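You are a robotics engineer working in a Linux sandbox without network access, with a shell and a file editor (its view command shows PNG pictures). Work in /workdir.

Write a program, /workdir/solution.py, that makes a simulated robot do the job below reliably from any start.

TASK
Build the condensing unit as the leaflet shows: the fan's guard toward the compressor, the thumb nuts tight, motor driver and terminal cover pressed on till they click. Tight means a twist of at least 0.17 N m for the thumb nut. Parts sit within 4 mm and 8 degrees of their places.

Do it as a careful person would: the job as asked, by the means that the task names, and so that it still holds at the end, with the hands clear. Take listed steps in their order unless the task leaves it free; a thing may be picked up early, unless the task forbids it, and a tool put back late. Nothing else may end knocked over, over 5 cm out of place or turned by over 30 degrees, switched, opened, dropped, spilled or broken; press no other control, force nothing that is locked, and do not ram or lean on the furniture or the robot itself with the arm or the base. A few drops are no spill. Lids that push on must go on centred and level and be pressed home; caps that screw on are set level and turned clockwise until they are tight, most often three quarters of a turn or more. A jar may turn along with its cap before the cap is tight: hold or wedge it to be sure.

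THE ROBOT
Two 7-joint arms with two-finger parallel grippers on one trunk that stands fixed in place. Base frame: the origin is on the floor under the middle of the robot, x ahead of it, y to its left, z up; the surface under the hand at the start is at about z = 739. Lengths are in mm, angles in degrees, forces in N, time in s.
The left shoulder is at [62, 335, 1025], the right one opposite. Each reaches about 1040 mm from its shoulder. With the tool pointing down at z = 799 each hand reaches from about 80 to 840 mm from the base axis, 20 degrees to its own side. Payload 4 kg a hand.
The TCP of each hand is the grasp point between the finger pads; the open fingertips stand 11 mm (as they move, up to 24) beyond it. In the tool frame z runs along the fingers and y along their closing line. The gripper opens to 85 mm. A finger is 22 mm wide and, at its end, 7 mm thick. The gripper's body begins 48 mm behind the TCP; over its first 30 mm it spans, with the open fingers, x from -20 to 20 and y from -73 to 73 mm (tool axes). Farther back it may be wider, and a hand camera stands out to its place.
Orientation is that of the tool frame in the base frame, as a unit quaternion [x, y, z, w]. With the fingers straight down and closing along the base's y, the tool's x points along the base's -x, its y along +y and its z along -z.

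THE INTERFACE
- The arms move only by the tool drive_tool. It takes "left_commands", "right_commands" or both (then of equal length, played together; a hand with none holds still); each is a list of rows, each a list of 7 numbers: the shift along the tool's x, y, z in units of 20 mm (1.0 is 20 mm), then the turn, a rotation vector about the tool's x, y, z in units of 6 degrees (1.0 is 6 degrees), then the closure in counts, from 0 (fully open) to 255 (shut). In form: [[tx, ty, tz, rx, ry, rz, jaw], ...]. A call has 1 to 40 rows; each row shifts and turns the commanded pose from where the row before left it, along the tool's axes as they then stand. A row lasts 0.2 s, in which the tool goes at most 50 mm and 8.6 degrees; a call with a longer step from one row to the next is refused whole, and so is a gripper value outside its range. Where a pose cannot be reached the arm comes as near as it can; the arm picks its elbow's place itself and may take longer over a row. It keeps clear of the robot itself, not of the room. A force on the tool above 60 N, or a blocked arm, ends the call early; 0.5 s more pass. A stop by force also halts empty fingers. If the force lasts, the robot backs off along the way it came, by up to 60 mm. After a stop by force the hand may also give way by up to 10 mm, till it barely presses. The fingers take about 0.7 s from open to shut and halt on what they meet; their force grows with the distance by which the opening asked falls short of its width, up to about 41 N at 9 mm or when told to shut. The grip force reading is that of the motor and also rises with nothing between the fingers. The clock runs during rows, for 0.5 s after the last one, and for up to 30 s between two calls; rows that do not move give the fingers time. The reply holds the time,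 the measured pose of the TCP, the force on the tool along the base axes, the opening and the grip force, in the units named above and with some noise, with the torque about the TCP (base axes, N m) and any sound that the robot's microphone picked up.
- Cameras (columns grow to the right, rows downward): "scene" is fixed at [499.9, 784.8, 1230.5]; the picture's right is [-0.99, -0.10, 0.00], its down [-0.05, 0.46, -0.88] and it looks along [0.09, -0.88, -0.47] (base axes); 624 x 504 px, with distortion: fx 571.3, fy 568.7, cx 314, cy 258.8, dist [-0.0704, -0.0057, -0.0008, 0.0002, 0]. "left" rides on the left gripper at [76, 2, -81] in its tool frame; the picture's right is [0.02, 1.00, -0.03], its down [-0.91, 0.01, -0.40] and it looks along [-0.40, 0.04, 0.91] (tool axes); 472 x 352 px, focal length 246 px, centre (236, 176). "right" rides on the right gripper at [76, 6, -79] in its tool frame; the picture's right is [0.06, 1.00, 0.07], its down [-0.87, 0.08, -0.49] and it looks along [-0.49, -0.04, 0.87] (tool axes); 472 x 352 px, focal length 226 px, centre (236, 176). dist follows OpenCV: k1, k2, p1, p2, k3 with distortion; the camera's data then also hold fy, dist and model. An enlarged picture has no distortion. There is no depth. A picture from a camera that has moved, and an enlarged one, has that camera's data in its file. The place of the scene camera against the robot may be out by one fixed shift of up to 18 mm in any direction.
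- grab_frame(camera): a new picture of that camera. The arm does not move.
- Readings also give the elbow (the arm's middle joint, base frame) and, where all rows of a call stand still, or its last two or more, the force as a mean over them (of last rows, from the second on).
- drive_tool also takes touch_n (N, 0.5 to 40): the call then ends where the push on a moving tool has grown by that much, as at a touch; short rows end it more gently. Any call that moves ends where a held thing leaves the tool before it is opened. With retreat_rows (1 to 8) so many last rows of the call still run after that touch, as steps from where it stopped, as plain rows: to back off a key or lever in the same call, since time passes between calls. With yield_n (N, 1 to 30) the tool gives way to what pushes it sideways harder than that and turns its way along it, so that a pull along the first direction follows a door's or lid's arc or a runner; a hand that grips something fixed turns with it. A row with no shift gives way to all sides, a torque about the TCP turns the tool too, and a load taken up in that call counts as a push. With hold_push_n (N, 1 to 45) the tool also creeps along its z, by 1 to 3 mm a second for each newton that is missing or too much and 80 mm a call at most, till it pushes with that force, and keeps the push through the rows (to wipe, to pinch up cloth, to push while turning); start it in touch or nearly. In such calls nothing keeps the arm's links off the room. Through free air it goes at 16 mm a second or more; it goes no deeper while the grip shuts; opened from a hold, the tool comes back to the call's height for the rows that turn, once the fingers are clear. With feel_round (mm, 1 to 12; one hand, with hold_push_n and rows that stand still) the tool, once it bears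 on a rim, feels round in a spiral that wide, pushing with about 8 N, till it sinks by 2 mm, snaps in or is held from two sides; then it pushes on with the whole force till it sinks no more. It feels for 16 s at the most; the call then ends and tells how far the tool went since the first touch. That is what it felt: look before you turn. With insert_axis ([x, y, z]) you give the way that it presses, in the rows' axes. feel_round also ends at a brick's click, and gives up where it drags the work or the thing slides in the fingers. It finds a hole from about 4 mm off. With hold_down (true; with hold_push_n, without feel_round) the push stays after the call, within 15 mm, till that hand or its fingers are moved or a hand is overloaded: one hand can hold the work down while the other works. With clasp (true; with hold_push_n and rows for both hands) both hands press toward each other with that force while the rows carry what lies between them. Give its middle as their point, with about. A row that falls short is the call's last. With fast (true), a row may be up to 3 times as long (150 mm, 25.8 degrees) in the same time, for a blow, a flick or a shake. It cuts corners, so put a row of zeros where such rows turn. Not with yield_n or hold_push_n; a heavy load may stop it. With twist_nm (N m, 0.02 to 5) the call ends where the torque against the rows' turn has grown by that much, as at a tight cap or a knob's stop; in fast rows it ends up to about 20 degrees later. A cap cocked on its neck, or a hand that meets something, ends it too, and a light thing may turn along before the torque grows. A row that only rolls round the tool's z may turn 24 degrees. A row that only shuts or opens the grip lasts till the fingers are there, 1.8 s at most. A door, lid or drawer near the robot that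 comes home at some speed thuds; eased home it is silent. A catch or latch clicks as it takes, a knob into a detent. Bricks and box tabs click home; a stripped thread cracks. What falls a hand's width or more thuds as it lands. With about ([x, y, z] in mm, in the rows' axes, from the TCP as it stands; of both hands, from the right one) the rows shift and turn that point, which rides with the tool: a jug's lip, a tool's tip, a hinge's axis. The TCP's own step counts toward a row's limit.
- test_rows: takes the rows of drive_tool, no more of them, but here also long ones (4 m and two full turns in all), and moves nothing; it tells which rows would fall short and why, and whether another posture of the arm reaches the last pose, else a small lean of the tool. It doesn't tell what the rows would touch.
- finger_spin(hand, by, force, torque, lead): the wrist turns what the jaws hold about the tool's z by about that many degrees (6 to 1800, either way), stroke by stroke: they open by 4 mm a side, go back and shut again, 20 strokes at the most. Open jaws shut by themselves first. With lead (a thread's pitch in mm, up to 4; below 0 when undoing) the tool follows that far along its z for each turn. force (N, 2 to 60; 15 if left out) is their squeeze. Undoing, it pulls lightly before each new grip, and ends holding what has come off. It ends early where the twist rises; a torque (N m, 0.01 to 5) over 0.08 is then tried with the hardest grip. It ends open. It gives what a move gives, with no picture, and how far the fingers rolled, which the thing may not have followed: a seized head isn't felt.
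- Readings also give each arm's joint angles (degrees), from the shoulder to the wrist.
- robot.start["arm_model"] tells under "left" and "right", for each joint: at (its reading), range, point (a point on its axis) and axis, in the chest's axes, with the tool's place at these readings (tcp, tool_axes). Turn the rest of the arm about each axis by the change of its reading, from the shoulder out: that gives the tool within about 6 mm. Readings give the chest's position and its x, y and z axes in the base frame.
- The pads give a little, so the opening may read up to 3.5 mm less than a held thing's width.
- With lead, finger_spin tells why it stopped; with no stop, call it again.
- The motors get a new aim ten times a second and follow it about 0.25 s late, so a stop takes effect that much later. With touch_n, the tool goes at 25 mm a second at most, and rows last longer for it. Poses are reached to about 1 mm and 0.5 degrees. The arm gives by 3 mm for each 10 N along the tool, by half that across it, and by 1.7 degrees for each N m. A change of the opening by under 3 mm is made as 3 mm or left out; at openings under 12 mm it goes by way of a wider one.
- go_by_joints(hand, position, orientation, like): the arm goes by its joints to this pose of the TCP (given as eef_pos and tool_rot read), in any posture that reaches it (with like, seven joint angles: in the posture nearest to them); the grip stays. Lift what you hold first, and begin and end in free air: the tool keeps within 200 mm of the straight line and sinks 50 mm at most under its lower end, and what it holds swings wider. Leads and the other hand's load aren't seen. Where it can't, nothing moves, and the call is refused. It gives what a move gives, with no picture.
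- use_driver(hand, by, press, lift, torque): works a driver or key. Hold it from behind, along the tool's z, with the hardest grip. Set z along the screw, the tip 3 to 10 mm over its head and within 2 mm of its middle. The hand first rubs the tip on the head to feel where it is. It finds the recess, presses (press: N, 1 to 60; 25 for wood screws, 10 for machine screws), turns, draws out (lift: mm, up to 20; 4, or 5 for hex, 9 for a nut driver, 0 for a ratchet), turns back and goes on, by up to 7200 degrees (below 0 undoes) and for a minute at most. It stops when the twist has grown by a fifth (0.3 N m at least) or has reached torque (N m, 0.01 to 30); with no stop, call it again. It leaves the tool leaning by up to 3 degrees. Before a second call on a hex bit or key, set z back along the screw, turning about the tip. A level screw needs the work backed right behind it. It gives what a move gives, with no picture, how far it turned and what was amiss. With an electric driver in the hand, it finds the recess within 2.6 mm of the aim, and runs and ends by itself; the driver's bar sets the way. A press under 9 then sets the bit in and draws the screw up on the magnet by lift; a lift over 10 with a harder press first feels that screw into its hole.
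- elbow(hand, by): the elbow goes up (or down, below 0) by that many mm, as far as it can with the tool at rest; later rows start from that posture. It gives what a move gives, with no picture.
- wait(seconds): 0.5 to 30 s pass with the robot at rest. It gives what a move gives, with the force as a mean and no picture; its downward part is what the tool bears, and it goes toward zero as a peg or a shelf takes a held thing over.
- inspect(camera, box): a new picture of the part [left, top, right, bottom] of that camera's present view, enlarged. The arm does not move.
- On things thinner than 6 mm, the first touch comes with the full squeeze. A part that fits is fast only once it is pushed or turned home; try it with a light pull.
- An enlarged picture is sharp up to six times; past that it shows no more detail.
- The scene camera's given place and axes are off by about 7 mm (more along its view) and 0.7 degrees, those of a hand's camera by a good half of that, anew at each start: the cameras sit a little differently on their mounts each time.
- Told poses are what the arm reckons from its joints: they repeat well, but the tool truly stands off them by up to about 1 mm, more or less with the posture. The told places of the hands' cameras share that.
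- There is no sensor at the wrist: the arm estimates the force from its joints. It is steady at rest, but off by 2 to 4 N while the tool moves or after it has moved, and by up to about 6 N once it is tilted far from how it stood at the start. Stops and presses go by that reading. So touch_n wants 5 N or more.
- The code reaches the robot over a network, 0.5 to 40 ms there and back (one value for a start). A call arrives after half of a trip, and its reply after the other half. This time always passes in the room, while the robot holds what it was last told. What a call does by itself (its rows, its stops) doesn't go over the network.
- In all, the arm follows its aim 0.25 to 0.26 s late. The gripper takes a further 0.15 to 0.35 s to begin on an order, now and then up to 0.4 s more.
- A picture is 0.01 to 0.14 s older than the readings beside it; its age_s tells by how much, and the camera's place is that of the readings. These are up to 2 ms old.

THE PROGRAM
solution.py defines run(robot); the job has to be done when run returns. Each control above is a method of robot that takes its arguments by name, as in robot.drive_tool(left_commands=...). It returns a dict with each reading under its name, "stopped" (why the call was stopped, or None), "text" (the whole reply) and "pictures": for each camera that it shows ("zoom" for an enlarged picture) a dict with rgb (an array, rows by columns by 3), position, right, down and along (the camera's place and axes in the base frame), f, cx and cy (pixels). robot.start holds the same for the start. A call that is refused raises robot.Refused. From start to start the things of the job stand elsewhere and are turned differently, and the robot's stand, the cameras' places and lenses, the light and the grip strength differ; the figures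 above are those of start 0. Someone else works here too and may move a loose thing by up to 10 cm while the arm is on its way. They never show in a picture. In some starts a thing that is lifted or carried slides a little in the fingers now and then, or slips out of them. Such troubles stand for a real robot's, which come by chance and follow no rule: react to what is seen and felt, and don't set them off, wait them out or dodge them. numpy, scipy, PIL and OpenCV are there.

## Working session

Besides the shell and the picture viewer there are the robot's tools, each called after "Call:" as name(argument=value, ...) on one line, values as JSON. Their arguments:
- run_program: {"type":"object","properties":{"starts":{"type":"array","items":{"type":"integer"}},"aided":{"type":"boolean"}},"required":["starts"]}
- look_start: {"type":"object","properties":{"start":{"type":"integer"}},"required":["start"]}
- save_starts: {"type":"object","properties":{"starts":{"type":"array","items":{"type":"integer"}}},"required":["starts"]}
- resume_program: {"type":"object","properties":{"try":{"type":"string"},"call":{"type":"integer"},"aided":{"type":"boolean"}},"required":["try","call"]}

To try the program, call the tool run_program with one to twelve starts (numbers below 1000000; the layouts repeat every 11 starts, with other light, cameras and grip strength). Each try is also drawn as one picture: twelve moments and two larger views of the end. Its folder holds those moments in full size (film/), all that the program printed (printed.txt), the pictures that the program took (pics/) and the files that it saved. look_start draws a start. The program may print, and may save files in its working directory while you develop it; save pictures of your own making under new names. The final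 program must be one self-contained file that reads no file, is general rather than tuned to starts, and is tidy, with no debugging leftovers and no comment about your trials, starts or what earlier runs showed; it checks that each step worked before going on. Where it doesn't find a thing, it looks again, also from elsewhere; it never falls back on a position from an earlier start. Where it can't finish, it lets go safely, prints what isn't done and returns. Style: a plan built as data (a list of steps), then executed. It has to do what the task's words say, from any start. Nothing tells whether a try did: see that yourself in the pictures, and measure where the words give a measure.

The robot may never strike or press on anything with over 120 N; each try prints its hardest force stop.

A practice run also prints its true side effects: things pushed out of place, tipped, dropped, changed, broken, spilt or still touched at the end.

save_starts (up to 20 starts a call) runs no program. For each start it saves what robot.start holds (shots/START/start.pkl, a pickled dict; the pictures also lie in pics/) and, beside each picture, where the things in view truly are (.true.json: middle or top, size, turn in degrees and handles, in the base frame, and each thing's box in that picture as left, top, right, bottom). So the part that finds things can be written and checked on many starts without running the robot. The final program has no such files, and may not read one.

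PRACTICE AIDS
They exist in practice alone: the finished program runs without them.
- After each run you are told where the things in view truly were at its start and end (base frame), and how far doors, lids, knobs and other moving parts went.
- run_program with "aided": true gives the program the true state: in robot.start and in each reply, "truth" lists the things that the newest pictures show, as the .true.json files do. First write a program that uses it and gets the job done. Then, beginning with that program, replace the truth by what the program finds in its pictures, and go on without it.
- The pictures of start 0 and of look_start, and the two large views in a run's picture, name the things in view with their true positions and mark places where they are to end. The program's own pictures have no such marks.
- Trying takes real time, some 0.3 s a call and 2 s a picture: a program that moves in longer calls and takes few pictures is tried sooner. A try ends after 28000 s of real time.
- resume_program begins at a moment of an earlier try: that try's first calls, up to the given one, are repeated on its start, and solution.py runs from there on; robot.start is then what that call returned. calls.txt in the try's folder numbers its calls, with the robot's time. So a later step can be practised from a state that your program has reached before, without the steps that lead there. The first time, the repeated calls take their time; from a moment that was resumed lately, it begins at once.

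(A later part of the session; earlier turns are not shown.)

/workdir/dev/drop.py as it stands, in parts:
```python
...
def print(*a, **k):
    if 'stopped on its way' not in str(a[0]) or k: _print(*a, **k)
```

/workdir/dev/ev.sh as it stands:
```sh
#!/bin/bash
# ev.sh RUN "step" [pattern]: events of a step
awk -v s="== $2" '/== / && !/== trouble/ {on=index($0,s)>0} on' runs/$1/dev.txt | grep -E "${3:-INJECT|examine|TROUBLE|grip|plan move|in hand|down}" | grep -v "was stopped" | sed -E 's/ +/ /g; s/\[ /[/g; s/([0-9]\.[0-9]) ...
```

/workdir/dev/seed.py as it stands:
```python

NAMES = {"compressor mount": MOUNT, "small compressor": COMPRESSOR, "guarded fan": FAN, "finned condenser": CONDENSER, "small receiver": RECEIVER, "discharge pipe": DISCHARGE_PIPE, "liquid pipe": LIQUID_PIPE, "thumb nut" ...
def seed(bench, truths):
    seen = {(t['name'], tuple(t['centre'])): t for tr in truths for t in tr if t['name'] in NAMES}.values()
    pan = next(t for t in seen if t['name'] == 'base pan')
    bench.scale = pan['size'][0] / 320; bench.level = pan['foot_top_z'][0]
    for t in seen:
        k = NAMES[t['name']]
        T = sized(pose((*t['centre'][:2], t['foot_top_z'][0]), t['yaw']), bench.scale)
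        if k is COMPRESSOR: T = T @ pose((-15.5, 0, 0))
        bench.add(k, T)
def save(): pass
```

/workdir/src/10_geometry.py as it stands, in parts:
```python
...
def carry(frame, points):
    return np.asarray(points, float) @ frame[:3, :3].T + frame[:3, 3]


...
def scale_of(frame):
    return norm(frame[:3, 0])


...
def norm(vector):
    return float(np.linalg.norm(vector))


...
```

View /workdir/view/s.png

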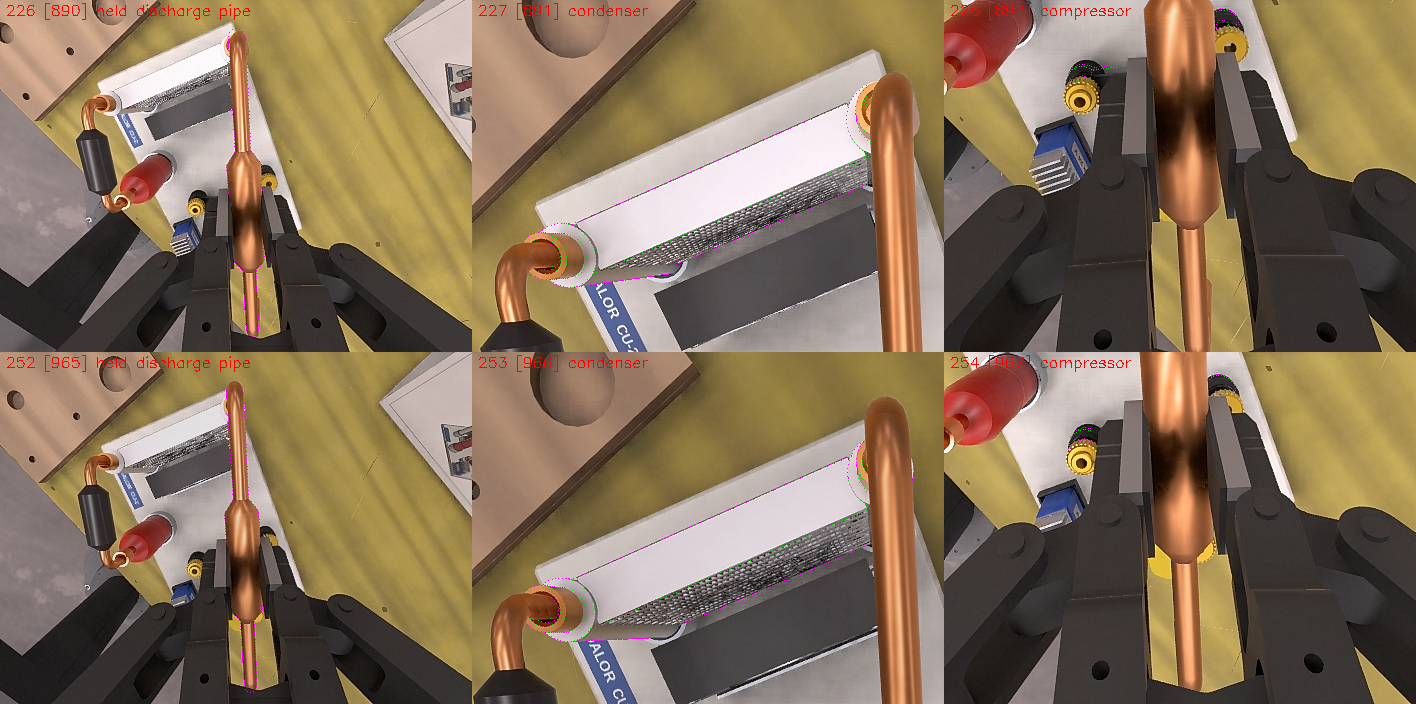

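```bash
cd /workdir && for s in 11 14 20; do echo "## $s"; grep gauge runs/021_start$s/dev.txt | cut -c1-100;  W=150 dev/ev.sh 021_start$s "set the discharge" "grip |sight co|down|in hand" | sed 's/stopped in row.*changed*//' | head -13; done; echo; W=150 dev/ev.sh 021_start17 "set the terminal" "grip |sight co|down|in hand" | sed 's/stopped in row.*changed*//' | head -20; python3 - <<'E'
exec(open('/workdir/dev/lib.py').read())
import re
for r in sorted(glob.glob('/workdir/runs/021_*')):
    out=[]
    for step,pts in (('liquid',{'CONDENSER':(0,-60,120),'RECEIVER':(0,0,120)}),('discharge',{'CONDENSER':(0,60,120),'COMPRESSOR':(-16,8,104)})):
        fs=sorted(glob.glob(r+'/snaps/*.png')); k=[i for i,f in enumerate(fs) if 'held_'+step in f]
        if len(k)<2: continue
        P=[]
        for f in fs[k[1]+1:k[1]+3]:
            D=pickle.load(open(r+'/snaps/'+os.path.basename(f)[:3]+'.pkl','rb')); n,T=D['items'][0]
            if n in pts: P.append(carry(T,pts[n])/scale_of(T))
        if len(P)==2: out.append(round(norm((P[0]-P[1])[:2]),2))
    print(r[-7:],out,end='; ')
E
```

```text
## 11
[35] gauge right [ 0.03  0.02 -0.  ] [ 741.97 -100.85  740.17] 93.89
[41] gauge left [-0.03 -0.07  0.  ] [ 741.82 -100.66  739.5 ] 93.84
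[362] grip discharge pipe ('left', 18, 12, 0, 5.5, 0.4)
[369] in hand discharge pipe [0.1 -0.2 0.0 0.1 0.1 0.0] support 0.91
[371] in hand discharge pipe [-0.0 0.1 -0. -0.0 0.4 -0.0] support 0.88
[372] sight condenser [664.5 -19.5 751.1 ] -72.7 moved [0.6 0.1 -0.0] support 0.91
[373] sight compressor [715.2 -186.5 766.1] -72.7 moved [0.5 -0.0 0.6] support 0.82
[375] down  by as much as was asked; the commanded pose now lies on the row's line, as far 
[376] down  by as much as was asked; the commanded pose now lies on the row's line, as far 
[378] in hand discharge pipe [-0.3 -0.0 0.0 0.0 0.0 0.1] support 0.83
[379] sight condenser [664.7 -19.4 751.1 ] -72.6 moved [-0.0 0.1 0.1] support 0.9
[380] sight compressor [715.4 -186.6 766.1] -72.8 moved [0.1 0.1 -0.0] support 0.79
[382] down  by as much as was asked; the commanded pose now lies on the row's line, as far 
[383] down  by as much as was asked; the commanded pose now lies on the row's line, as far 
[385] in hand discharge pipe [0.1 0.0 0.0 -0.0 0.3 -0.0] support 0.86
## 14
[36] gauge left [ 0.17 -0.25  0.  ] [685.48 141.22 745.32] 93.1
[42] gauge right [-0.52 -0.42  0.  ] [684.4  140.05 746.91] 92.55
[325] grip discharge pipe ('left', 0, 0, 0, 1.0, 0.5)
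[332] in hand discharge pipe [-0.2 -0.8 0.0 -0.2 0.3 0.0] support 0.95
[334] in hand discharge pipe [0.0 -0.0 0.0 -0.1 -1.0 0.3] support 0.82
[335] sight condenser [636.6 244.0 757.2] -75.4 moved [0.2 0.2 -0.0] support 0.92
[336] sight compressor [677.5 76.0 772.1 ] -75.8 moved [0.6 -0.7 -0.6] support 0.84
[338] down  by as much as was asked; the commanded pose now lies on the row's line, as far 
[339] down None [0.1 -0.2 3.2] [-0.5 -0.9 8.5]
[341] in hand discharge pipe [0.3 0.0 0.0 -0.0 -0.7 -0.0] support 0.79
[342] sight condenser [636.6 244.2 757.2] -75.1 moved [-0.2 0.0 0.3] support 0.94
[343] sight compressor [677.8 75.9 772.1 ] -75.7 moved [0.1 0.1 0.1] support 0.81
[345] down  by as much as was asked; the commanded pose now lies on the row's line, as far 
[346] down None [0.2 -0. 3.0] [-1.3 -1.3 10.1]
[348] in hand discharge pipe [-0.1 -0.1 0.0 -0.1 -0.8 0. ] support 0.82
## 20
[36] gauge left [ 0.02 -0.06  0.  ] [523.38 436.29 738.38] 100.52
[43] gauge right [-0.85 -0.05  0.  ] [523.24 435.94 737.23] 100.83
[392] grip discharge pipe ('left', 0, 0, 0, 0.6, 0.6)
[399] in hand discharge pipe [0.0 0.0 0.0 -0.0 0.3 -0.0] support 0.95
[401] in hand discharge pipe [-0.5 0.5 0.0 0.0 -0.2 -0.0] support 0.87
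[402] sight condenser [394.2 802.0 743.8] 130.1 moved [3.4 4.7 -1.1] support 0.47
[405] in hand discharge pipe [0.5 -0.1 0.0 -0.0 0.4 0.1] support 0.96
[407] down None [0.2 0.2 -0.1] [1. -2.2 2.1]
[414] grip discharge pipe ('left', 0, 0, 0, 0.6, 0.6)
[421] in hand discharge pipe [-0.1 0.5 0.0 0. 0.1 0.0] support 0.95
[423] in hand discharge pipe [-0.5 -0.2 0. -0.0 -0.4 -0.1] support 0.86
[424] sight condenser [396.9 799.0 743.8] 133.4 moved [-0.5 4.7 2.1] support 0.52
[427] in hand discharge pipe [0.4 -0.0 0.0 -0.0 0.4 0.2] support 0.96
[429] down None [0.3 -0.2 0.1] [0.7 -2.2 0.9]
[436] grip discharge pipe ('left', 0, 0, 0, 0.6, 0.6)

[241] grip terminal cover ('right', 0, 0, 0, 0.0, 2.5)
[248] in hand terminal cover [0.3 0.1 -0.0 0.0 -0.3 -0.0] support 0.97
[250] in hand terminal cover [1.6 -0.1 0.0 -0.0 -0.7 0.0] support 0.57
[251] sight compressor [679. -170.3 770.5] -102.6 moved [-0.0 0.1 0.1] support 0.75
[253] down  by as much as was asked; the commanded pose now lies on the row's line, as far
[254] down None [0.9 0.1 3.7] [1.2 0.6 9.4]
[256] in hand terminal cover [0.2 -0.1 0.0 0.0 0.0 -0.0] support 0.56
[257] sight compressor [679.1 -170.2 770.5] -102.8 moved [-0.0 0.1 -0.2] support 0.77
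[259] down  by as much as was asked; the commanded pose now lies on the row's line, as far
[260] down None [0.5 0.5 3.5] [1.6 1. 7.6]
[262] in hand terminal cover [-0.5 0.2 0.0 -0.0 -0.0 0.1 ] support 0.6
[263] sight compressor [678.4 -170.6 770.5] -102.9 moved [0.5 -0.5 -0.1 ] support 0.75
[265] down  by as much as was asked; the commanded pose now lies on the row's line, as far
[266] down None [0.2 0.1 3.3] [-2.3 0.6 7.2]
[268] in hand terminal cover [0.2 0.2 0.0 -0.1 0.0 0.2] support 0.57
[269] sight compressor [678.6 -170.7 770.5] -103.0 moved [0.0 0.2 -0.0] support 0.77
[271] down  by as much as was asked; the commanded pose now lies on the row's line, as far
[272] down None [1.6 0.5 2.6] [3. 0.3 7.5]
start11 [178.02]; start12 [90.84, 181.46]; start13 [91.47, 178.8]; start14 [90.71, 178.84]; start15 [90.95, 179.16]; start16 [92.03, 179.31]; start17 [90.68, 179.96]; start18 [90.98, 179.12]; start19 [91.44, 178.82]; start20 []; start21 []; 
```

```bash
cd /workdir && wc -l src/* && cat dev/build.sh && cat src/00_head.py src/01_dev.py src/10_geometry.py
```

```text
    24 src/00_head.py
    42 src/01_dev.py
   181 src/10_geometry.py
   220 src/20_models.py
   105 src/30_view.py
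   101 src/35_fit.py
   112 src/37_colour.py
   200 src/40_arm.py
   177 src/50_bench.py
   233 src/55_search.py
   109 src/60_grips.py
   411 src/70_skills.py
    89 src/80_plan.py
  2004 total
#!/bin/bash
# build.sh [final] [extra file]
cd /workdir
if [ "$1" = final ]; then cat src/*.py | grep -v '# DEV$' > solution.py; else cat src/*.py $1 > solution.py; fi
python3 -m py_compile solution.py && wc -l solution.py
"""Builds the condensing unit of the leaflet with two arms and their hand cameras.

Every part has a mesh, which is fitted to the edges in enlarged pictures: on the bench, in the hand and in its seat.
PLAN lists the steps; each one is checked by sight, touch or sound before the next begins.
Lengths are in mm and angles in degrees. Meshes and seats are drawn at one nominal size and scaled to what is seen.
"""
import itertools
import re
from collections import Counter
from contextlib import suppress
from dataclasses import dataclass
from functools import lru_cache, partial
from operator import itemgetter

import cv2
import numpy as np
from scipy.spatial import cKDTree
from scipy.spatial.transform import Rotation

UP = np.array([0.0, 0.0, 1.0])


class Trouble(Exception):
    """A step did not go as it should."""
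import pickle, os, time  # DEV
np.set_printoptions(precision=2, suppress=True, linewidth=200)  # DEV
COUNT = [0, 0]  # DEV
def dev(*a): print(f"[{COUNT[1]}]", *[round(float(x), 2) if isinstance(x, (float, np.floating)) else x for x in a], flush=True, file=open('dev.txt', 'a') if os.path.exists('log.txt') else None)  # DEV
def snap(tag, views, items, others=(), seed=None):  # DEV
    if not os.path.exists('printed.txt'): return  # DEV
    os.makedirs('snaps', exist_ok=True); ims = []; COUNT[0] += 1  # DEV
    for v in views:  # DEV
        im = np.clip(255 * (v.rgb[:, :, ::-1] / 255) ** .8, 0, 255).astype(np.uint8).copy()  # DEV
        for mesh, T in items:  # DEV
            loc, n, rim = v.trace(mesh, T, others, 3)  # DEV
            for p, r in zip(np.rint(v.project(carry(T, loc))).astype(int), rim): im[p[1], p[0]] = (255, 0, 255) if r else (0, 220, 0)  # DEV
        cv2.putText(im, f'{COUNT[0]} [{COUNT[1]}] {tag}', (5, 15), 0, .5, (0, 0, 255), 1); ims.append(im)  # DEV
    cv2.imwrite(f'snaps/{COUNT[0]:03d}_{COUNT[1]}_{tag.replace(" ", "_")}.png', np.hstack(ims))  # DEV
    names = {id(k.mesh): n for n, k in globals().items() if isinstance(k, Kind)}  # DEV
    pickle.dump(dict(views=[pack(v) for v in views], items=[(names.get(id(m)), T) for m, T in items], others=[(names.get(id(m)), T) for m, T in others], seed=seed), open(f'snaps/{COUNT[0]:03d}.pkl', 'wb'))  # DEV
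class Spy:  # DEV
    def __init__(s, robot): s.robot = robot; s.start = robot.start; s.Refused = robot.Refused; s.log = open('log.txt', 'w'); s.truth = robot.start.get('truth')  # DEV
    def __getattr__(s, name):  # DEV
        def call(**k):  # DEV
            r = getattr(s.robot, name)(**k); COUNT[1] += 1; s.truth = r.get('truth')  # DEV
            if s.truth: pickle.dump((COUNT[1], name, s.truth), open('truth.pkl', 'ab'))  # DEV
            a = k.get('hand') or k.get('camera') or ('left' if 'left_commands' in k else 'right')  # DEV
            extra = [l for l in r['text'].split('\n') if not l.startswith(('left_', 'right_', 'chest', 't:', 'left joints', 'right joints'))]  # DEV
            print(COUNT[1], name, {x: (len(y) if x.endswith('commands') else y) for x, y in k.items()}, *[r.get(x) for x in ('t', a + '_eef_pos', a + '_ft_force', a + '_wrist_torque', a + '_finger_gap', a + '_finger_force', a + '_joint angles') if x in r], extra if name != 'inspect' else '', file=s.log, flush=True)  # DEV
            return r  # DEV
        return call  # DEV
def pack(v): return dict(frame=v.frame, f=v.f, centre=v.centre, png=cv2.imencode('.png', v.rgb.astype(np.uint8))[1], tool=v.covers[0][1], gap=v.gap)  # DEV
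STATE = None; T0 = time.time()  # DEV
def seats(): return [s[3] for s in PLAN if len(s) > 3]  # DEV
def checkpoint(bench, name):  # DEV
    dev('==', name, round(time.time() - T0)); names = {id(k): n for n, k in globals().items() if isinstance(k, Kind)}  # DEV
    os.makedirs('states', exist_ok=True); pickle.dump((name, bench.level, bench.scale, bench.ground, [(names[id(t.kind)], t.frame, t.seat and seats().index(t.seat), t.fast, t.fallen) for t in bench.things], [(a.correction, a.opening, a.load and bench.things.index(a.load), a.hold) for a in bench.arms]), open(f'states/{COUNT[1]}.pkl', 'wb'))  # DEV
def resume(bench):  # DEV
    if STATE is None: return  # DEV
    name, bench.level, bench.scale, bench.ground, things, arms = STATE  # DEV
    bench.things = [Thing(globals()[n], f, None if s is None else seats()[s], *rest) for n, f, s, *rest in things]  # DEV
    for a, (c, o, l, h) in zip(bench.arms, arms): a.correction, a.opening, a.load, a.hold = c, o, None if l is None else bench.things[l], h  # DEV
    if name == 'trouble' and hasattr(a.robot, 'Refused'): recover(bench)  # DEV
def truly(bench, frame):  # DEV
    t = min(getattr(bench.arms[0].robot, 'truth', None) or [dict(centre=(0, 0, 0))], key=lambda t: norm(t.get('centre', (0, 0, 0)) - carry(frame, (0, 0, 8))))  # DEV
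    return [t.get(k) for k in ('centre', 'yaw', 'tilt')]  # DEV


# ---------------------------------------------------------------- geometry

def pose(at=(0, 0, 0), yaw=0.0, pitch=0.0, roll=0.0):
    """A 4 x 4 frame: turned about z, then about its y, then about its x."""
    angles = np.radians([yaw, pitch, roll])
    (cz, cy, cx), (sz, sy, sx) = np.cos(angles), np.sin(angles)
    return np.array([[cz * cy, cz * sy * sx - sz * cx, cz * sy * cx + sz * sx, at[0]],
                     [sz * cy, sz * sy * sx + cz * cx, sz * sy * cx - cz * sx, at[1]],
                     [-sy, cy * sx, cy * cx, at[2]],
                     [0, 0, 0, 1.0]])


def twist(vector):
    """The frame of a shift (mm) and a rotation vector (degrees)."""
    frame = pose(vector[:3])
    frame[:3, :3] = Rotation.from_rotvec(vector[3:6], degrees=True).as_matrix()
    return frame


def untwist(frame):
    return np.r_[frame[:3, 3], Rotation.from_matrix(frame[:3, :3]).as_rotvec(degrees=True)]


def inv(frame):
    return np.linalg.inv(frame)


def carry(frame, points):
    return np.asarray(points, float) @ frame[:3, :3].T + frame[:3, 3]


def sized(frame, scale):
    return frame * [scale, scale, scale, 1]


def scale_of(frame):
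    return norm(frame[:3, 0])


def rigid(frame):
    return sized(frame, 1 / scale_of(frame))


def raised(frame, by):
    return pose((0, 0, by)) @ frame


def turned(frame, yaw, about=(0, 0, 0)):
    """The frame, turned about the vertical through one of its points."""
    pivot = carry(frame, about)
    return pose(pivot, yaw) @ pose(-pivot) @ frame


def unit(vectors):
    return vectors / (np.linalg.norm(vectors, axis=-1, keepdims=True) + 1e-12)


def norm(vector):
    return float(np.linalg.norm(vector))


def heading(vector):
    return float(np.degrees(np.arctan2(vector[1], vector[0])))


def wrap(angle, period=360.0):
    return (angle + period / 2) % period - period / 2


def tilt_of(frame):
    return float(np.degrees(np.arccos(np.clip(frame[2, 2] / scale_of(frame), -1, 1))))


def lathe(profile, colours, frame=np.eye(4), sides=32):
    """A loft of circles; the profile lists (radius, height) from the bottom, round the outside, to the top."""
    a = np.linspace(0, 2 * np.pi, sides, endpoint=False)
    return carry(frame, [np.c_[r * np.cos(a), r * np.sin(a), np.full(sides, z)] for r, z in profile]), colours


def oblong(profile, colours, frame=np.eye(4)):
    """A loft of rectangles; the profile lists (half length, half width, height)."""
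    return carry(frame, [[(x, y, z), (-x, y, z), (-x, -y, z), (x, -y, z)] for x, y, z in profile]), colours


def block(x, y, bottom, top, colour, frame=np.eye(4)):
    return oblong([(0, 0, bottom), (x, y, bottom), (x, y, top), (0, 0, top)], colour, frame)


def bevelled(x, y, top, bevel, colour):
    def ring(a, b, cut, z):
        return [(sx * u, sy * v, z) for sx, sy in ((1, 1), (-1, 1), (-1, -1), (1, -1))
                for u, v in ((a, b - cut), (a - cut, b))[::sx * sy]]

    face = (x - bevel, y - bevel, 0.05)
    return np.array([ring(0, 0, 0, 0), ring(*face, 0), ring(x, y, bevel, bevel), ring(x, y, bevel, top - bevel),
                     ring(*face, top), ring(0, 0, 0, top)], float), colour


def prism(outline, bottom, top, colour, frame=np.eye(4)):
    outline = np.asarray(outline, float)
    middle = np.zeros_like(outline) + outline.mean(0)
    layers = [(middle, bottom), (outline, bottom), (outline, top), (middle, top)]
    return carry(frame, [np.c_[ring, np.full(len(ring), z)] for ring, z in layers]), colour


def tube(path, radius, colour):
    """A round tube along a path of (x, z) points."""
    path = np.asarray(path, float)
    legs = unit(np.diff(path, axis=0))
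    ways = np.r_[legs[:1], legs[:-1] + legs[1:], legs[-1:]]
    return np.array([lathe([(radius, 0)], colour, pose((x, 0, z), pitch=heading(way[::-1])), 20)[0][0]
                     for (x, z), way in zip(path, ways)]), colour


class Mesh:
    """Coloured four-sided faces and the edges between them, made from lofts."""

    def __init__(self, *lofts):
        quads, colours, edges, sides = [], [], [], []
        for rings, colour in lofts:
            bands, count = len(rings) - 1, rings.shape[1]
            names = colour.split()
            ahead = np.roll(rings, -1, 1)
            index = len(colours) + np.arange(bands * count).reshape(bands, count)
            quads.append(np.stack([rings[:-1], ahead[:-1], ahead[1:], rings[1:]], 2).reshape(-1, 4, 3))
            colours += [names[min(band, len(names) - 1)] for band in range(bands) for _ in range(count)]
            edges += [np.stack([rings[:-1], rings[1:]], 2), np.stack([rings[1:-1], ahead[1:-1]], 2)]
            sides += [np.stack([index, np.roll(index, 1, 1)], 2), np.stack([index[:-1], index[1:]], 2)]
        self.quads = q = np.concatenate(quads)
        self.colours = np.array(colours)
        self.edges = np.concatenate([e.reshape(-1, 2, 3) for e in edges])
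        self.sides = np.concatenate([s.reshape(-1, 2) for s in sides])
        spans = np.cross(q[:, 2] - q[:, 0], q[:, 3] - q[:, 1]) / 2
        self.normals, self.areas, self.centres = unit(spans), np.linalg.norm(spans, axis=1), q.mean(1)
        one, other = self.sides.T
        bent = (self.normals[one] * self.normals[other]).sum(1) < 0.8
        self.creased = bent | (self.colours[one] != self.colours[other])
        self.low, self.high = q.min((0, 1)), q.max((0, 1))
        self.corners = np.array(list(itertools.product(*zip(self.low, self.high))))
        self.middle = (self.low + self.high) / 2

    def facing(self, eye):
        return ((eye - self.centres) * self.normals).sum(1) > 0

    def scatter(self, count):
        """Points spread over the surface, and the faces that they lie on."""
        faces = np.searchsorted(np.cumsum(self.areas), (np.arange(count) + 0.5) / count * self.areas.sum())
        u, v = ((np.arange(count)[:, None] * step + 0.5) % 1 for step in (0.7548777, 0.5698403))
        a, b, c, d = self.quads[faces].transpose(1, 0, 2)
        return (a + u * (b - a)) * (1 - v) + (d + u * (c - d)) * v, faces

    def hides(self, eye, points, margin=0.4):
        """Which points lie behind the surface as seen from the eye."""
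        hidden = np.zeros(len(points), bool)
        rays = points - eye
        with np.errstate(divide="ignore", invalid="ignore"):
            spans = np.sort([(self.low - eye) / rays, (self.high - eye) / rays], axis=0)
        near = np.flatnonzero(np.maximum(spans[0].max(1), 0) < np.minimum(spans[1].min(1), 1))
        front = self.facing(eye)
        if len(near) and front.any():
            quads, normals, ways = self.quads[front] - eye, self.normals[front], unit(rays[near])
            walls = unit(np.cross(np.roll(quads, -1, 1), quads)).astype(np.float32)
            inside = np.ones((len(near), len(quads)), bool)
            for k in range(4):
                inside &= ways.astype(np.float32) @ walls[:, k].T >= -1e-7
            ray, face = np.nonzero(inside)
            depth = (quads[face, 0] * normals[face]).sum(1) / np.minimum((ways[ray] * normals[face]).sum(1), -1e-9)
            hidden[near[ray[depth < np.linalg.norm(rays[near[ray]], axis=1) - margin]]] = True
        return hidden

    def outline(self, eye, spacing):
        """Evenly spaced places (edge, share of its length) on the creases and the silhouette."""
        one, other = self.facing(eye)[self.sides.T]
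        edges = np.flatnonzero((one != other) | (self.creased & one))
        lengths = np.linalg.norm(np.diff(self.edges[edges], axis=1)[:, 0], axis=1)
        ends = np.cumsum(lengths)
        along = np.arange(spacing / 2, lengths.sum(), spacing)
        k = np.searchsorted(ends, along)
        return edges[k], 1 - (ends[k] - along) / lengths[k], (one != other)[edges[k]]
```

```bash
cd /workdir && cat src/20_models.py src/30_view.py
```

```text
# ---------------------------------------------------------------- the parts and the hand

COMPRESSOR_SEAT = pose((78, 18, 28))
FEET = [pose(yaw=angle) @ pose((62, 0, 0)) for angle in (120, 0, 240)]
STUDS = [(COMPRESSOR_SEAT @ foot)[:2, 3] for foot in FEET]
SLOT = pose((-75, 20, 0))
RING = pose((-22, -68, 0))


def port(x, y, top, neck):
    return lathe([(5, top - 12 - neck), (5, top - 14), (7.6, top - 12), (7.6, top), (5.7, top), (4.5, top - 1.3),
                  (4.5, top - 10), (0, top - 10)], "copper", pose((x, y, 0)), 24)


def pan_mesh():
    def cup(bore, frame):
        return lathe([(bore + 3, 12), (bore + 3, 32), (bore + 1.3, 32), (bore, 29), (bore, 12), (bore - 1, 12)],
                     "grey", frame)

    def walls(x, y, top, colour, frame):
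        shape = [(4, 12), (3, 12), (3, top - 0.3), (1.5, top), (0, top - 3), (0, 12), (-1, 12)]
        return oblong([(x + out, y + out, z) for out, z in shape], colour, frame)

    studs = [lathe([(3.95, 12), (3.95, 41.4), (2.75, 43), (0, 43)], "grey", pose((x, y, 0)), 16) for x, y in STUDS]
    return Mesh(bevelled(160, 100, 12, 2.6, "white"), *studs,
                cup(11.7, pose((-109, 80, 0))), cup(11.7, pose((-109, -40, 0))), cup(20.8, RING),
                walls(13.3, 46.8, 30, "grey", SLOT), walls(35.5, 13.5, 20, "black", pose((112, -76, 0))),
                block(40, 8, 11, 12.1, "blue", pose((-100, -86, 0))))


def mount_mesh():
    return Mesh(lathe([(4.45, 0), (13.85, 0), (13.85, 5), (12.4, 8), (13.85, 11), (13.85, 16), (4.45, 16), (4.45, 0),
                       (5, 0)], "black"))


def nut_mesh():
    return Mesh(lathe([(4, 0), (6.9, 0), (7.9, 1), (7.9, 5), (10.6, 5), (11.8, 6.2), (11.8, 14.6), (10.6, 16), (4, 16),
                       (4, 0), (5, 0)], "yellow"))


def cover_mesh():
    return Mesh(lathe([(0, 15), (9.6, 15), (9.6, 0), (12.65, 0), (12.65, 16.8), (11.45, 18), (0, 18)], "yellow"))


def receiver_mesh():
    return Mesh(lathe([(0, 0), (20, 0), (20, 89), (16, 100), (5, 106)], "red"), port(0, 0, 130, 12))


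def compressor_mesh():
    eyes = [lathe([(4.5, 0), (11.7, 0), (11.7, 4), (4.5, 4), (4.5, 0), (5, 0)], "black", foot, 24) for foot in FEET]
    legs = [prism([(-47, -19.1), (-5.5, -10.1), (-5.5, 10.1), (-47, 19.1)], 0, 4, "black", foot) for foot in FEET]
    return Mesh(*eyes, *legs, port(-16, 8, 114, 22),
                lathe([(0, 2), (27.9, 2), (27.9, 67), (28.4, 68.3), (28.4, 73), (25, 82), (0, 83)], "black"),
                lathe([(9, 80), (9, 91.2), (8, 92.2), (0, 92.2)], "yellow", pose((11, -6, 0))),
                lathe([(0, 18), (4, 18), (11.3, 24), (11.3, 66), (4, 72), (4, 82), (5, 82), (5, 87.3), (4, 88.3),
                       (0, 88.3)], "black black black black copper blue", pose((20, 34.6, 0)), 24))


def driver_mesh():
    fins = [block(0.85, 12, 37, 50, "grey", pose((x, 0, 0))) for x in np.linspace(-32, 32, 13)]
    return Mesh(bevelled(35, 13, 34, 2, "blue"), block(33, 12, 34, 37, "grey"),
                block(25, 13.1, 13.8, 27.2, "white"), *fins)


def condenser_mesh():
    headers = [lathe([(0, 0), (11, 0), (11, 116), (7.6, 116), (7.6, 130), (5.7, 130), (4.5, 128.7), (4.5, 120),
                      (0, 120)], "grey grey grey copper", pose((0, y, 0)), 24) for y in (-60, 60)]
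    return Mesh(*headers, block(8.9, 55, 24.5, 113.6, "grey"))


def pipe_mesh(span, radius, length, colour):
    bend = [(span / 2 - 16.4 * t * t, 34 - 16.4 * (1 - t) ** 2) for t in np.linspace(0, 1, 7)]
    half = [(span / 2, 0), *bend]
    return Mesh(tube([(-x, z) for x, z in half] + half[::-1], 3.95, "copper"),
                lathe([(3.95, -length - 7), (radius, -length), (radius, length), (3.95, length + 7)], colour,
                      pose((0, 0, 34), pitch=90), 24))


@dataclass
class Handle:
    """Where the fingers can take a part."""
    at: tuple
    width: float            # between the pads
    depth: float            # how far past its middle the fingertips go
    bearings: tuple = (0,)  # where the hand's camera may be, seen from the part
    leans: tuple = (0,)     # sideways leans of the hand that it allows
    squeeze: float = 12     # how far under the width the jaws are told to go
    lift: float = 25        # how far the hand rises till the part hangs free


@dataclass(eq=False)
class Kind:
    """A kind of thing."""
    name: str
    mesh: Mesh
    period: float               # the turn after which it looks the same, 0 if it is round
    handles: tuple = ()
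    rests: tuple = ((0, 0),)    # how it can rest on the bench, the best way first: tipped by how much, and which way
    pegs: tuple = ((0, 0, 0),)  # the points that have to meet the seat
    flip: float = 360           # the roll after which it looks the same
    weight: float = 0           # N, where it matters

    def __post_init__(self):
        self.points = self.mesh.scatter(int(min(self.mesh.areas.sum() / 14, 7000)))[0]
        self.turns = np.array([pose(self.mesh.middle * UP, yaw, roll=roll) @ pose(-self.mesh.middle * UP)
                               for roll in np.arange(0, 360, self.flip) for yaw in np.arange(0, 360, self.period or 15)])

    def bottom(self, frame):
        return carry(frame, self.mesh.quads)[..., 2].min()

    def stance(self, scale, tip=0, way=0):
        """Its frame when it rests on the origin, tipped like that."""
        frame = sized(pose(pitch=tip) @ pose(yaw=-way), scale) @ pose(-self.mesh.middle * UP)
        return raised(frame, -self.bottom(frame))

    def period_in(self, frame):
        """The turn about the vertical after which it looks the same."""
        return self.period if abs(tilt_of(frame) - 90) > 85 else 360


UPRIGHT, ON_SIDE, UPSIDE_DOWN = (0, 0), (90, 0), (180, 0)
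EIGHTHS = 0, -22.5, 22.5, -45, 45

PAN = Kind("base pan", pan_mesh(), 360)
BOARD = Kind("parts board", Mesh(block(90, 120, 0, 15, "wood")), 180)
MOUNT = Kind("mount", mount_mesh(), 0,
             handles=(Handle((0, 0, 11), 27, 8, squeeze=5), Handle((0, 0, 8), 16, 4, leans=(90,), squeeze=5)),
             rests=(UPRIGHT, ON_SIDE), flip=180)
NUT = Kind("thumb nut", nut_mesh(), 0,
           handles=(Handle((0, 0, 12), 24.5, 8), Handle((0, 0, 4), 24.5, 9.5), Handle((0, 0, 8), 16, 5, leans=(90,))),
           rests=(UPRIGHT, ON_SIDE, UPSIDE_DOWN, (45, 0)))
COVER = Kind("terminal cover", cover_mesh(), 0,
             handles=(Handle((0, 0, 13), 25.3, 7), Handle((0, 0, 5), 25.3, 10), Handle((0, 0, 9), 18, 4, leans=(90,))),
             rests=(UPRIGHT, ON_SIDE, UPSIDE_DOWN))
COMPRESSOR = Kind("compressor", compressor_mesh(), 360,
                  handles=(Handle((0, 0, 66), 56, 14, (*range(15, 106, 15), *range(195, 286, 15))),),
                  rests=(UPRIGHT, (102, 180), (102, 300), (92, 45), (92, 75)),
                  pegs=tuple(foot[:3, 3] for foot in FEET), weight=7)
DRIVER = Kind("motor driver", driver_mesh(), 180,
              handles=(Handle((0, 0, 30), 26, 14), Handle((0, 0, 22), 70, 9, (90,))),
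              rests=(UPRIGHT, ON_SIDE, (90, 90), UPSIDE_DOWN), pegs=((-35, 0, 0), (35, 0, 0)))
FAN = Kind("fan", Mesh(block(12.5, 46, 0, 92, "black")), 360,
           handles=(Handle((0, 0, 78), 25, 18, (90, 270)),),
           rests=(UPRIGHT, ON_SIDE), pegs=((0, -46, 0), (0, 46, 0)), flip=90)
RECEIVER = Kind("receiver", receiver_mesh(), 0, handles=(Handle((0, 0, 84), 40, 12),), rests=(UPRIGHT, ON_SIDE))
CONDENSER = Kind("condenser", condenser_mesh(), 180,
                 handles=(Handle((0, 0, 107), 18, 12, (90,)), Handle((0, 60, 129.5), 15.2, 6.5, (0, 180), squeeze=4, lift=130)),
                 rests=(UPRIGHT, ON_SIDE), pegs=((0, -60, 0), (0, 60, 0)))
LIQUID_PIPE = Kind("liquid pipe", pipe_mesh(91.4, 10.9, 20, "black"), 180,
                   handles=(Handle((0, 0, 34), 21, 14, leans=EIGHTHS), Handle((45.7, 0, 11), 7.5, 6, (90, 270))),
                   rests=((90, 90),), pegs=((-45.7, 0, 0), (45.7, 0, 0)))
DISCHARGE_PIPE = Kind("discharge pipe", pipe_mesh(179.3, 8.9, 28, "copper"), 180,
                      handles=(Handle((0, 0, 34), 17.5, 14, leans=EIGHTHS), Handle((89.65, 0, 11), 7.5, 6, (90, 270))),
                      rests=((90, 90),), pegs=((-89.65, 0, 0), (89.65, 0, 0)))

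WIDE = 85.0


def fingertip(gap):
    """How far the fingertips stand beyond the TCP; they swing on links."""
    return np.sqrt(57.5 ** 2 - (gap / 2 - 5.5) ** 2) - 32.8


def pads_mesh(gap):
    tip, arc = fingertip(gap), np.radians(np.linspace(0, 90, 5))
    half = [(11, tip - 37.5), *zip(6.1 + 4.9 * np.cos(arc), tip - 4.9 + 4.9 * np.sin(arc))]
    outline = half + [(-x, z) for x, z in half[::-1]]
    rings = [np.array([(x, -gap / 2 - y, z) for x, z in outline]) for y in (0.1, 2.05, 6.7)]
    rings = [0 * rings[0] + rings[0].mean(0), *rings, 0 * rings[-1] + rings[-1].mean(0)]
    return Mesh(*[(carry(pose(yaw=yaw), rings), "black black grey") for yaw in (0, 180)])


@lru_cache(maxsize=None)
def fingers_mesh(gap, pads=True):
    """What the fingers hide from the hand's camera."""
    tip, y, lofts = fingertip(gap), gap / 2, []
    for side in (pose(), pose(yaw=180)):
        links = [(y + 1, tip - 40), (5, -85), (75, -90), (y + 33, tip - 46), (y + 10, tip - 37)]
        lofts += [block(8, 4, tip - 45, tip - 5, "black", side @ pose((0, y + 10.6, 0))),
                  prism(links, -16, 16, "black", side @ pose(yaw=90, roll=90))]
        if pads:
            lofts.append(block(12, 4.2, tip - 38, tip + 0.8, "black", side @ pose((0, y + 3.4, 0))))
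    return Mesh(*lofts)


def hand_boxes(gap):
    """Boxes round the half of the hand with y above 0, as their low and high corners."""
    tip, y = fingertip(gap), gap / 2
    return np.array([[(-11, y, tip - 38), (11, y + 7, tip + 1)],
                     [(-7, y + 7, tip - 38), (7, y + 14, tip - 5)],
                     [(-14, y + 1, tip - 50), (14, y + 16, tip - 37)],
                     [(-15, y, tip - 60), (15, y + 33, tip - 43)],
                     [(-18, y / 2 + 4, -60), (18, y / 2 + 50, tip - 60)],
                     [(-20, 0, -95), (20, 30, -48)],
                     [(-16, 0, -95), (16, y / 4 + 63, -58)],
                     [(-56, 0, -122), (0, 22, -82)],
                     [(30, 0, -128), (106, 21, -76)],
                     [(0, 0, -170), (74, 48, -140)],
                     [(-42, 0, -330), (42, 42, -95)]]).transpose(1, 0, 2)


@lru_cache(maxsize=None)
def hand_points(gap, spacing=40):
    """Points all over the hand."""
    grids = [[np.linspace(low, high, int((high - low) / spacing) + 2) for low, high in box]
             for box in hand_boxes(gap).transpose(1, 2, 0)[1:]]
    return np.r_[np.unique(pads_mesh(gap).quads.reshape(-1, 3), axis=0),
                 [(x, side * y, z) for grid in grids for x, y, z, side in itertools.product(*grid, (1, -1))]]


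def hand_clearance(tool, gap, points):
    """The least distance from the hand to any of the points, up to 40 mm."""
    local = carry(inv(tool), points)
    local[:, 1] = np.abs(local[:, 1])
    local = local[(local[:, 2] < 65) & (local[:, 1] < 115) & (np.abs(local[:, 0] - 25) < 120), None]
    low, high = hand_boxes(gap)
    outside = np.maximum(np.maximum(low - local, local - high), 0)
    return float(np.sqrt((outside ** 2).sum(2).min(initial=1600)))


# ---------------------------------------------------------------- pictures

class View:
    """A picture, its camera's frame, and the (mesh, frame) pairs that rode in front of that camera."""

    def __init__(self, picture, correction=np.eye(4), covers=()):
        frame = pose(picture["position"])
        axes = np.array([picture["right"], picture["down"], picture["along"]]).T
        frame[:3, :3] = Rotation.from_matrix(axes).as_matrix()
        self.frame = frame @ correction
        self.f = picture["f"]
        self.centre = np.array([picture["cx"], picture["cy"]]) - 0.5
        self.rgb = np.asarray(picture["rgb"], np.float32)
        self.size = np.array(self.rgb.shape[1::-1])
        self.covers = list(covers)
        self.maps = {}
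        self.gap = getattr(View, "last", 85)  # DEV

    @property
    def eye(self):
        return self.frame[:3, 3]

    def depth(self, points):
        return np.maximum((points - self.eye) @ self.frame[:3, 2], 1.0)

    def project(self, points):
        local = (points - self.eye) @ self.frame[:3, :3]
        return self.centre + self.f * local[..., :2] / np.maximum(local[..., 2:], 1.0)

    def rays(self, pixels):
        flat = (np.asarray(pixels, float) - self.centre) / self.f
        return flat @ self.frame[:3, :2].T + self.frame[:3, 2]

    def on_level(self, pixels, z):
        rays = self.rays(pixels)
        return self.eye + rays * (z - self.eye[2]) / np.minimum(rays[..., 2:], -1e-3)

    def brightness(self, points):
        pixels = self.project(points)[None].astype(np.float32)
        return cv2.remap(self.rgb, pixels, None, cv2.INTER_LINEAR)[0].mean(1)

    def holds(self, pixels, border=3):
        return ((pixels >= border) & (pixels <= self.size - 1 - border)).all(-1)

    def shows(self, points, solids):
        shown = self.holds(self.project(points))
        for mesh, frame in [*solids, *self.covers]:
            back = inv(frame)
            shown[shown] = ~mesh.hides(carry(back, self.eye), carry(back, points[shown]))
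        return shown

    def trace(self, mesh, frame, others=(), spacing=5.0):
        """The visible edge points of a mesh: own coordinates, normals in the picture, silhouette or not."""
        step = spacing * self.depth(carry(frame, mesh.middle)) / self.f
        edges, share, rim = mesh.outline(carry(inv(frame), self.eye), max(step, 0.4))
        start, end = mesh.edges[edges].transpose(1, 0, 2)
        local = start + (end - start) * share[:, None]
        points = carry(frame, local)
        way = self.project(carry(frame, local + 0.1 * unit(end - start))) - self.project(points)
        keep = self.shows(points, [(mesh, frame), *others])
        keep &= np.linalg.norm(way, axis=1) > 0.02 * self.f / self.depth(points)
        self.traced = edges[keep], share[keep]  # DEV
        return local[keep], unit(way[keep])[:, ::-1] * [1, -1], rim[keep]

    def steps(self, pixels, normals, reach):
        """The colour steps along each normal: their offsets (px) and heights, 0 where there is none."""
        offsets = np.arange(-reach - 2, reach + 3)
        line = pixels[:, None] + offsets[:, None] * normals[:, None]
        aside = normals[:, None, ::-1] * [1, -1]
        profile = sum(cv2.remap(self.rgb, (line + k * aside).astype(np.float32), None, cv2.INTER_LINEAR,
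                                borderMode=cv2.BORDER_REPLICATE) for k in (-2, -1, 0, 1, 2)) / 5
        slope = np.linalg.norm(profile[:, 2:] - profile[:, :-2], axis=2)
        before, here, after = slope[:, :-2], slope[:, 1:-1], slope[:, 2:]
        peak = (here >= before) & (here > after)
        shift = 0.5 * (before - after) / np.minimum(before - 2 * here + after, -1e-6)
        return offsets[2:-2] + shift * peak, here * peak / (40 + profile[:, 2:-2].mean(2)) * 140

    def match(self, points, normals, doubt):
        """Pairs edge points with steps about `doubt` mm away: planes through the eye, and their weights."""
        pixels = self.project(points)
        spread = np.maximum(doubt * self.f / self.depth(points), 1.0)[:, None]
        offsets, heights = self.steps(pixels, normals, int(min(2.5 * spread.max(), 60)) + 1)
        trust = np.maximum(heights - 7, 0) / (heights + 25)
        best = np.arange(len(points)), (trust * np.exp(-0.5 * (offsets / spread) ** 2)).argmax(1)
        found = pixels + offsets[best][:, None] * normals
        planes = unit(np.cross(self.rays(found), self.rays(found + normals[:, ::-1] * [1, -1])))
        return planes, trust[best]

    def edge_map(self, blur):
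        """For eight directions, how clear an edge lies within about `blur` px of each pixel."""
        blur = int(np.clip(round(blur), 1, 12))
        if blur not in self.maps:
            smooth = cv2.GaussianBlur(self.rgb, (0, 0), 0.8)
            gx, gy = (cv2.Sobel(smooth, -1, *d) / 4 for d in ((1, 0), (0, 1)))
            xx, yy, xy = (gx * gx).sum(2), (gy * gy).sum(2), (gx * gy).sum(2)
            height = np.sqrt(xx + yy) / (40 + smooth.mean(2)) * 140
            trust = np.maximum(height - 6, 0) / (height + 30)
            double = np.arctan2(2 * xy, xx - yy)
            disc = cv2.getStructuringElement(cv2.MORPH_ELLIPSE, (blur | 1, blur | 1))
            layers = [trust * np.maximum(np.cos(double - k * np.float32(np.pi / 4)), 0) ** 3 for k in range(8)]
            layers = np.array([cv2.GaussianBlur(cv2.dilate(layer, disc), (0, 0), blur / 2) for layer in layers])
            self.maps[blur] = (layers - 0.7 * layers.mean(0)).astype(np.float16)
        return self.maps[blur]
```

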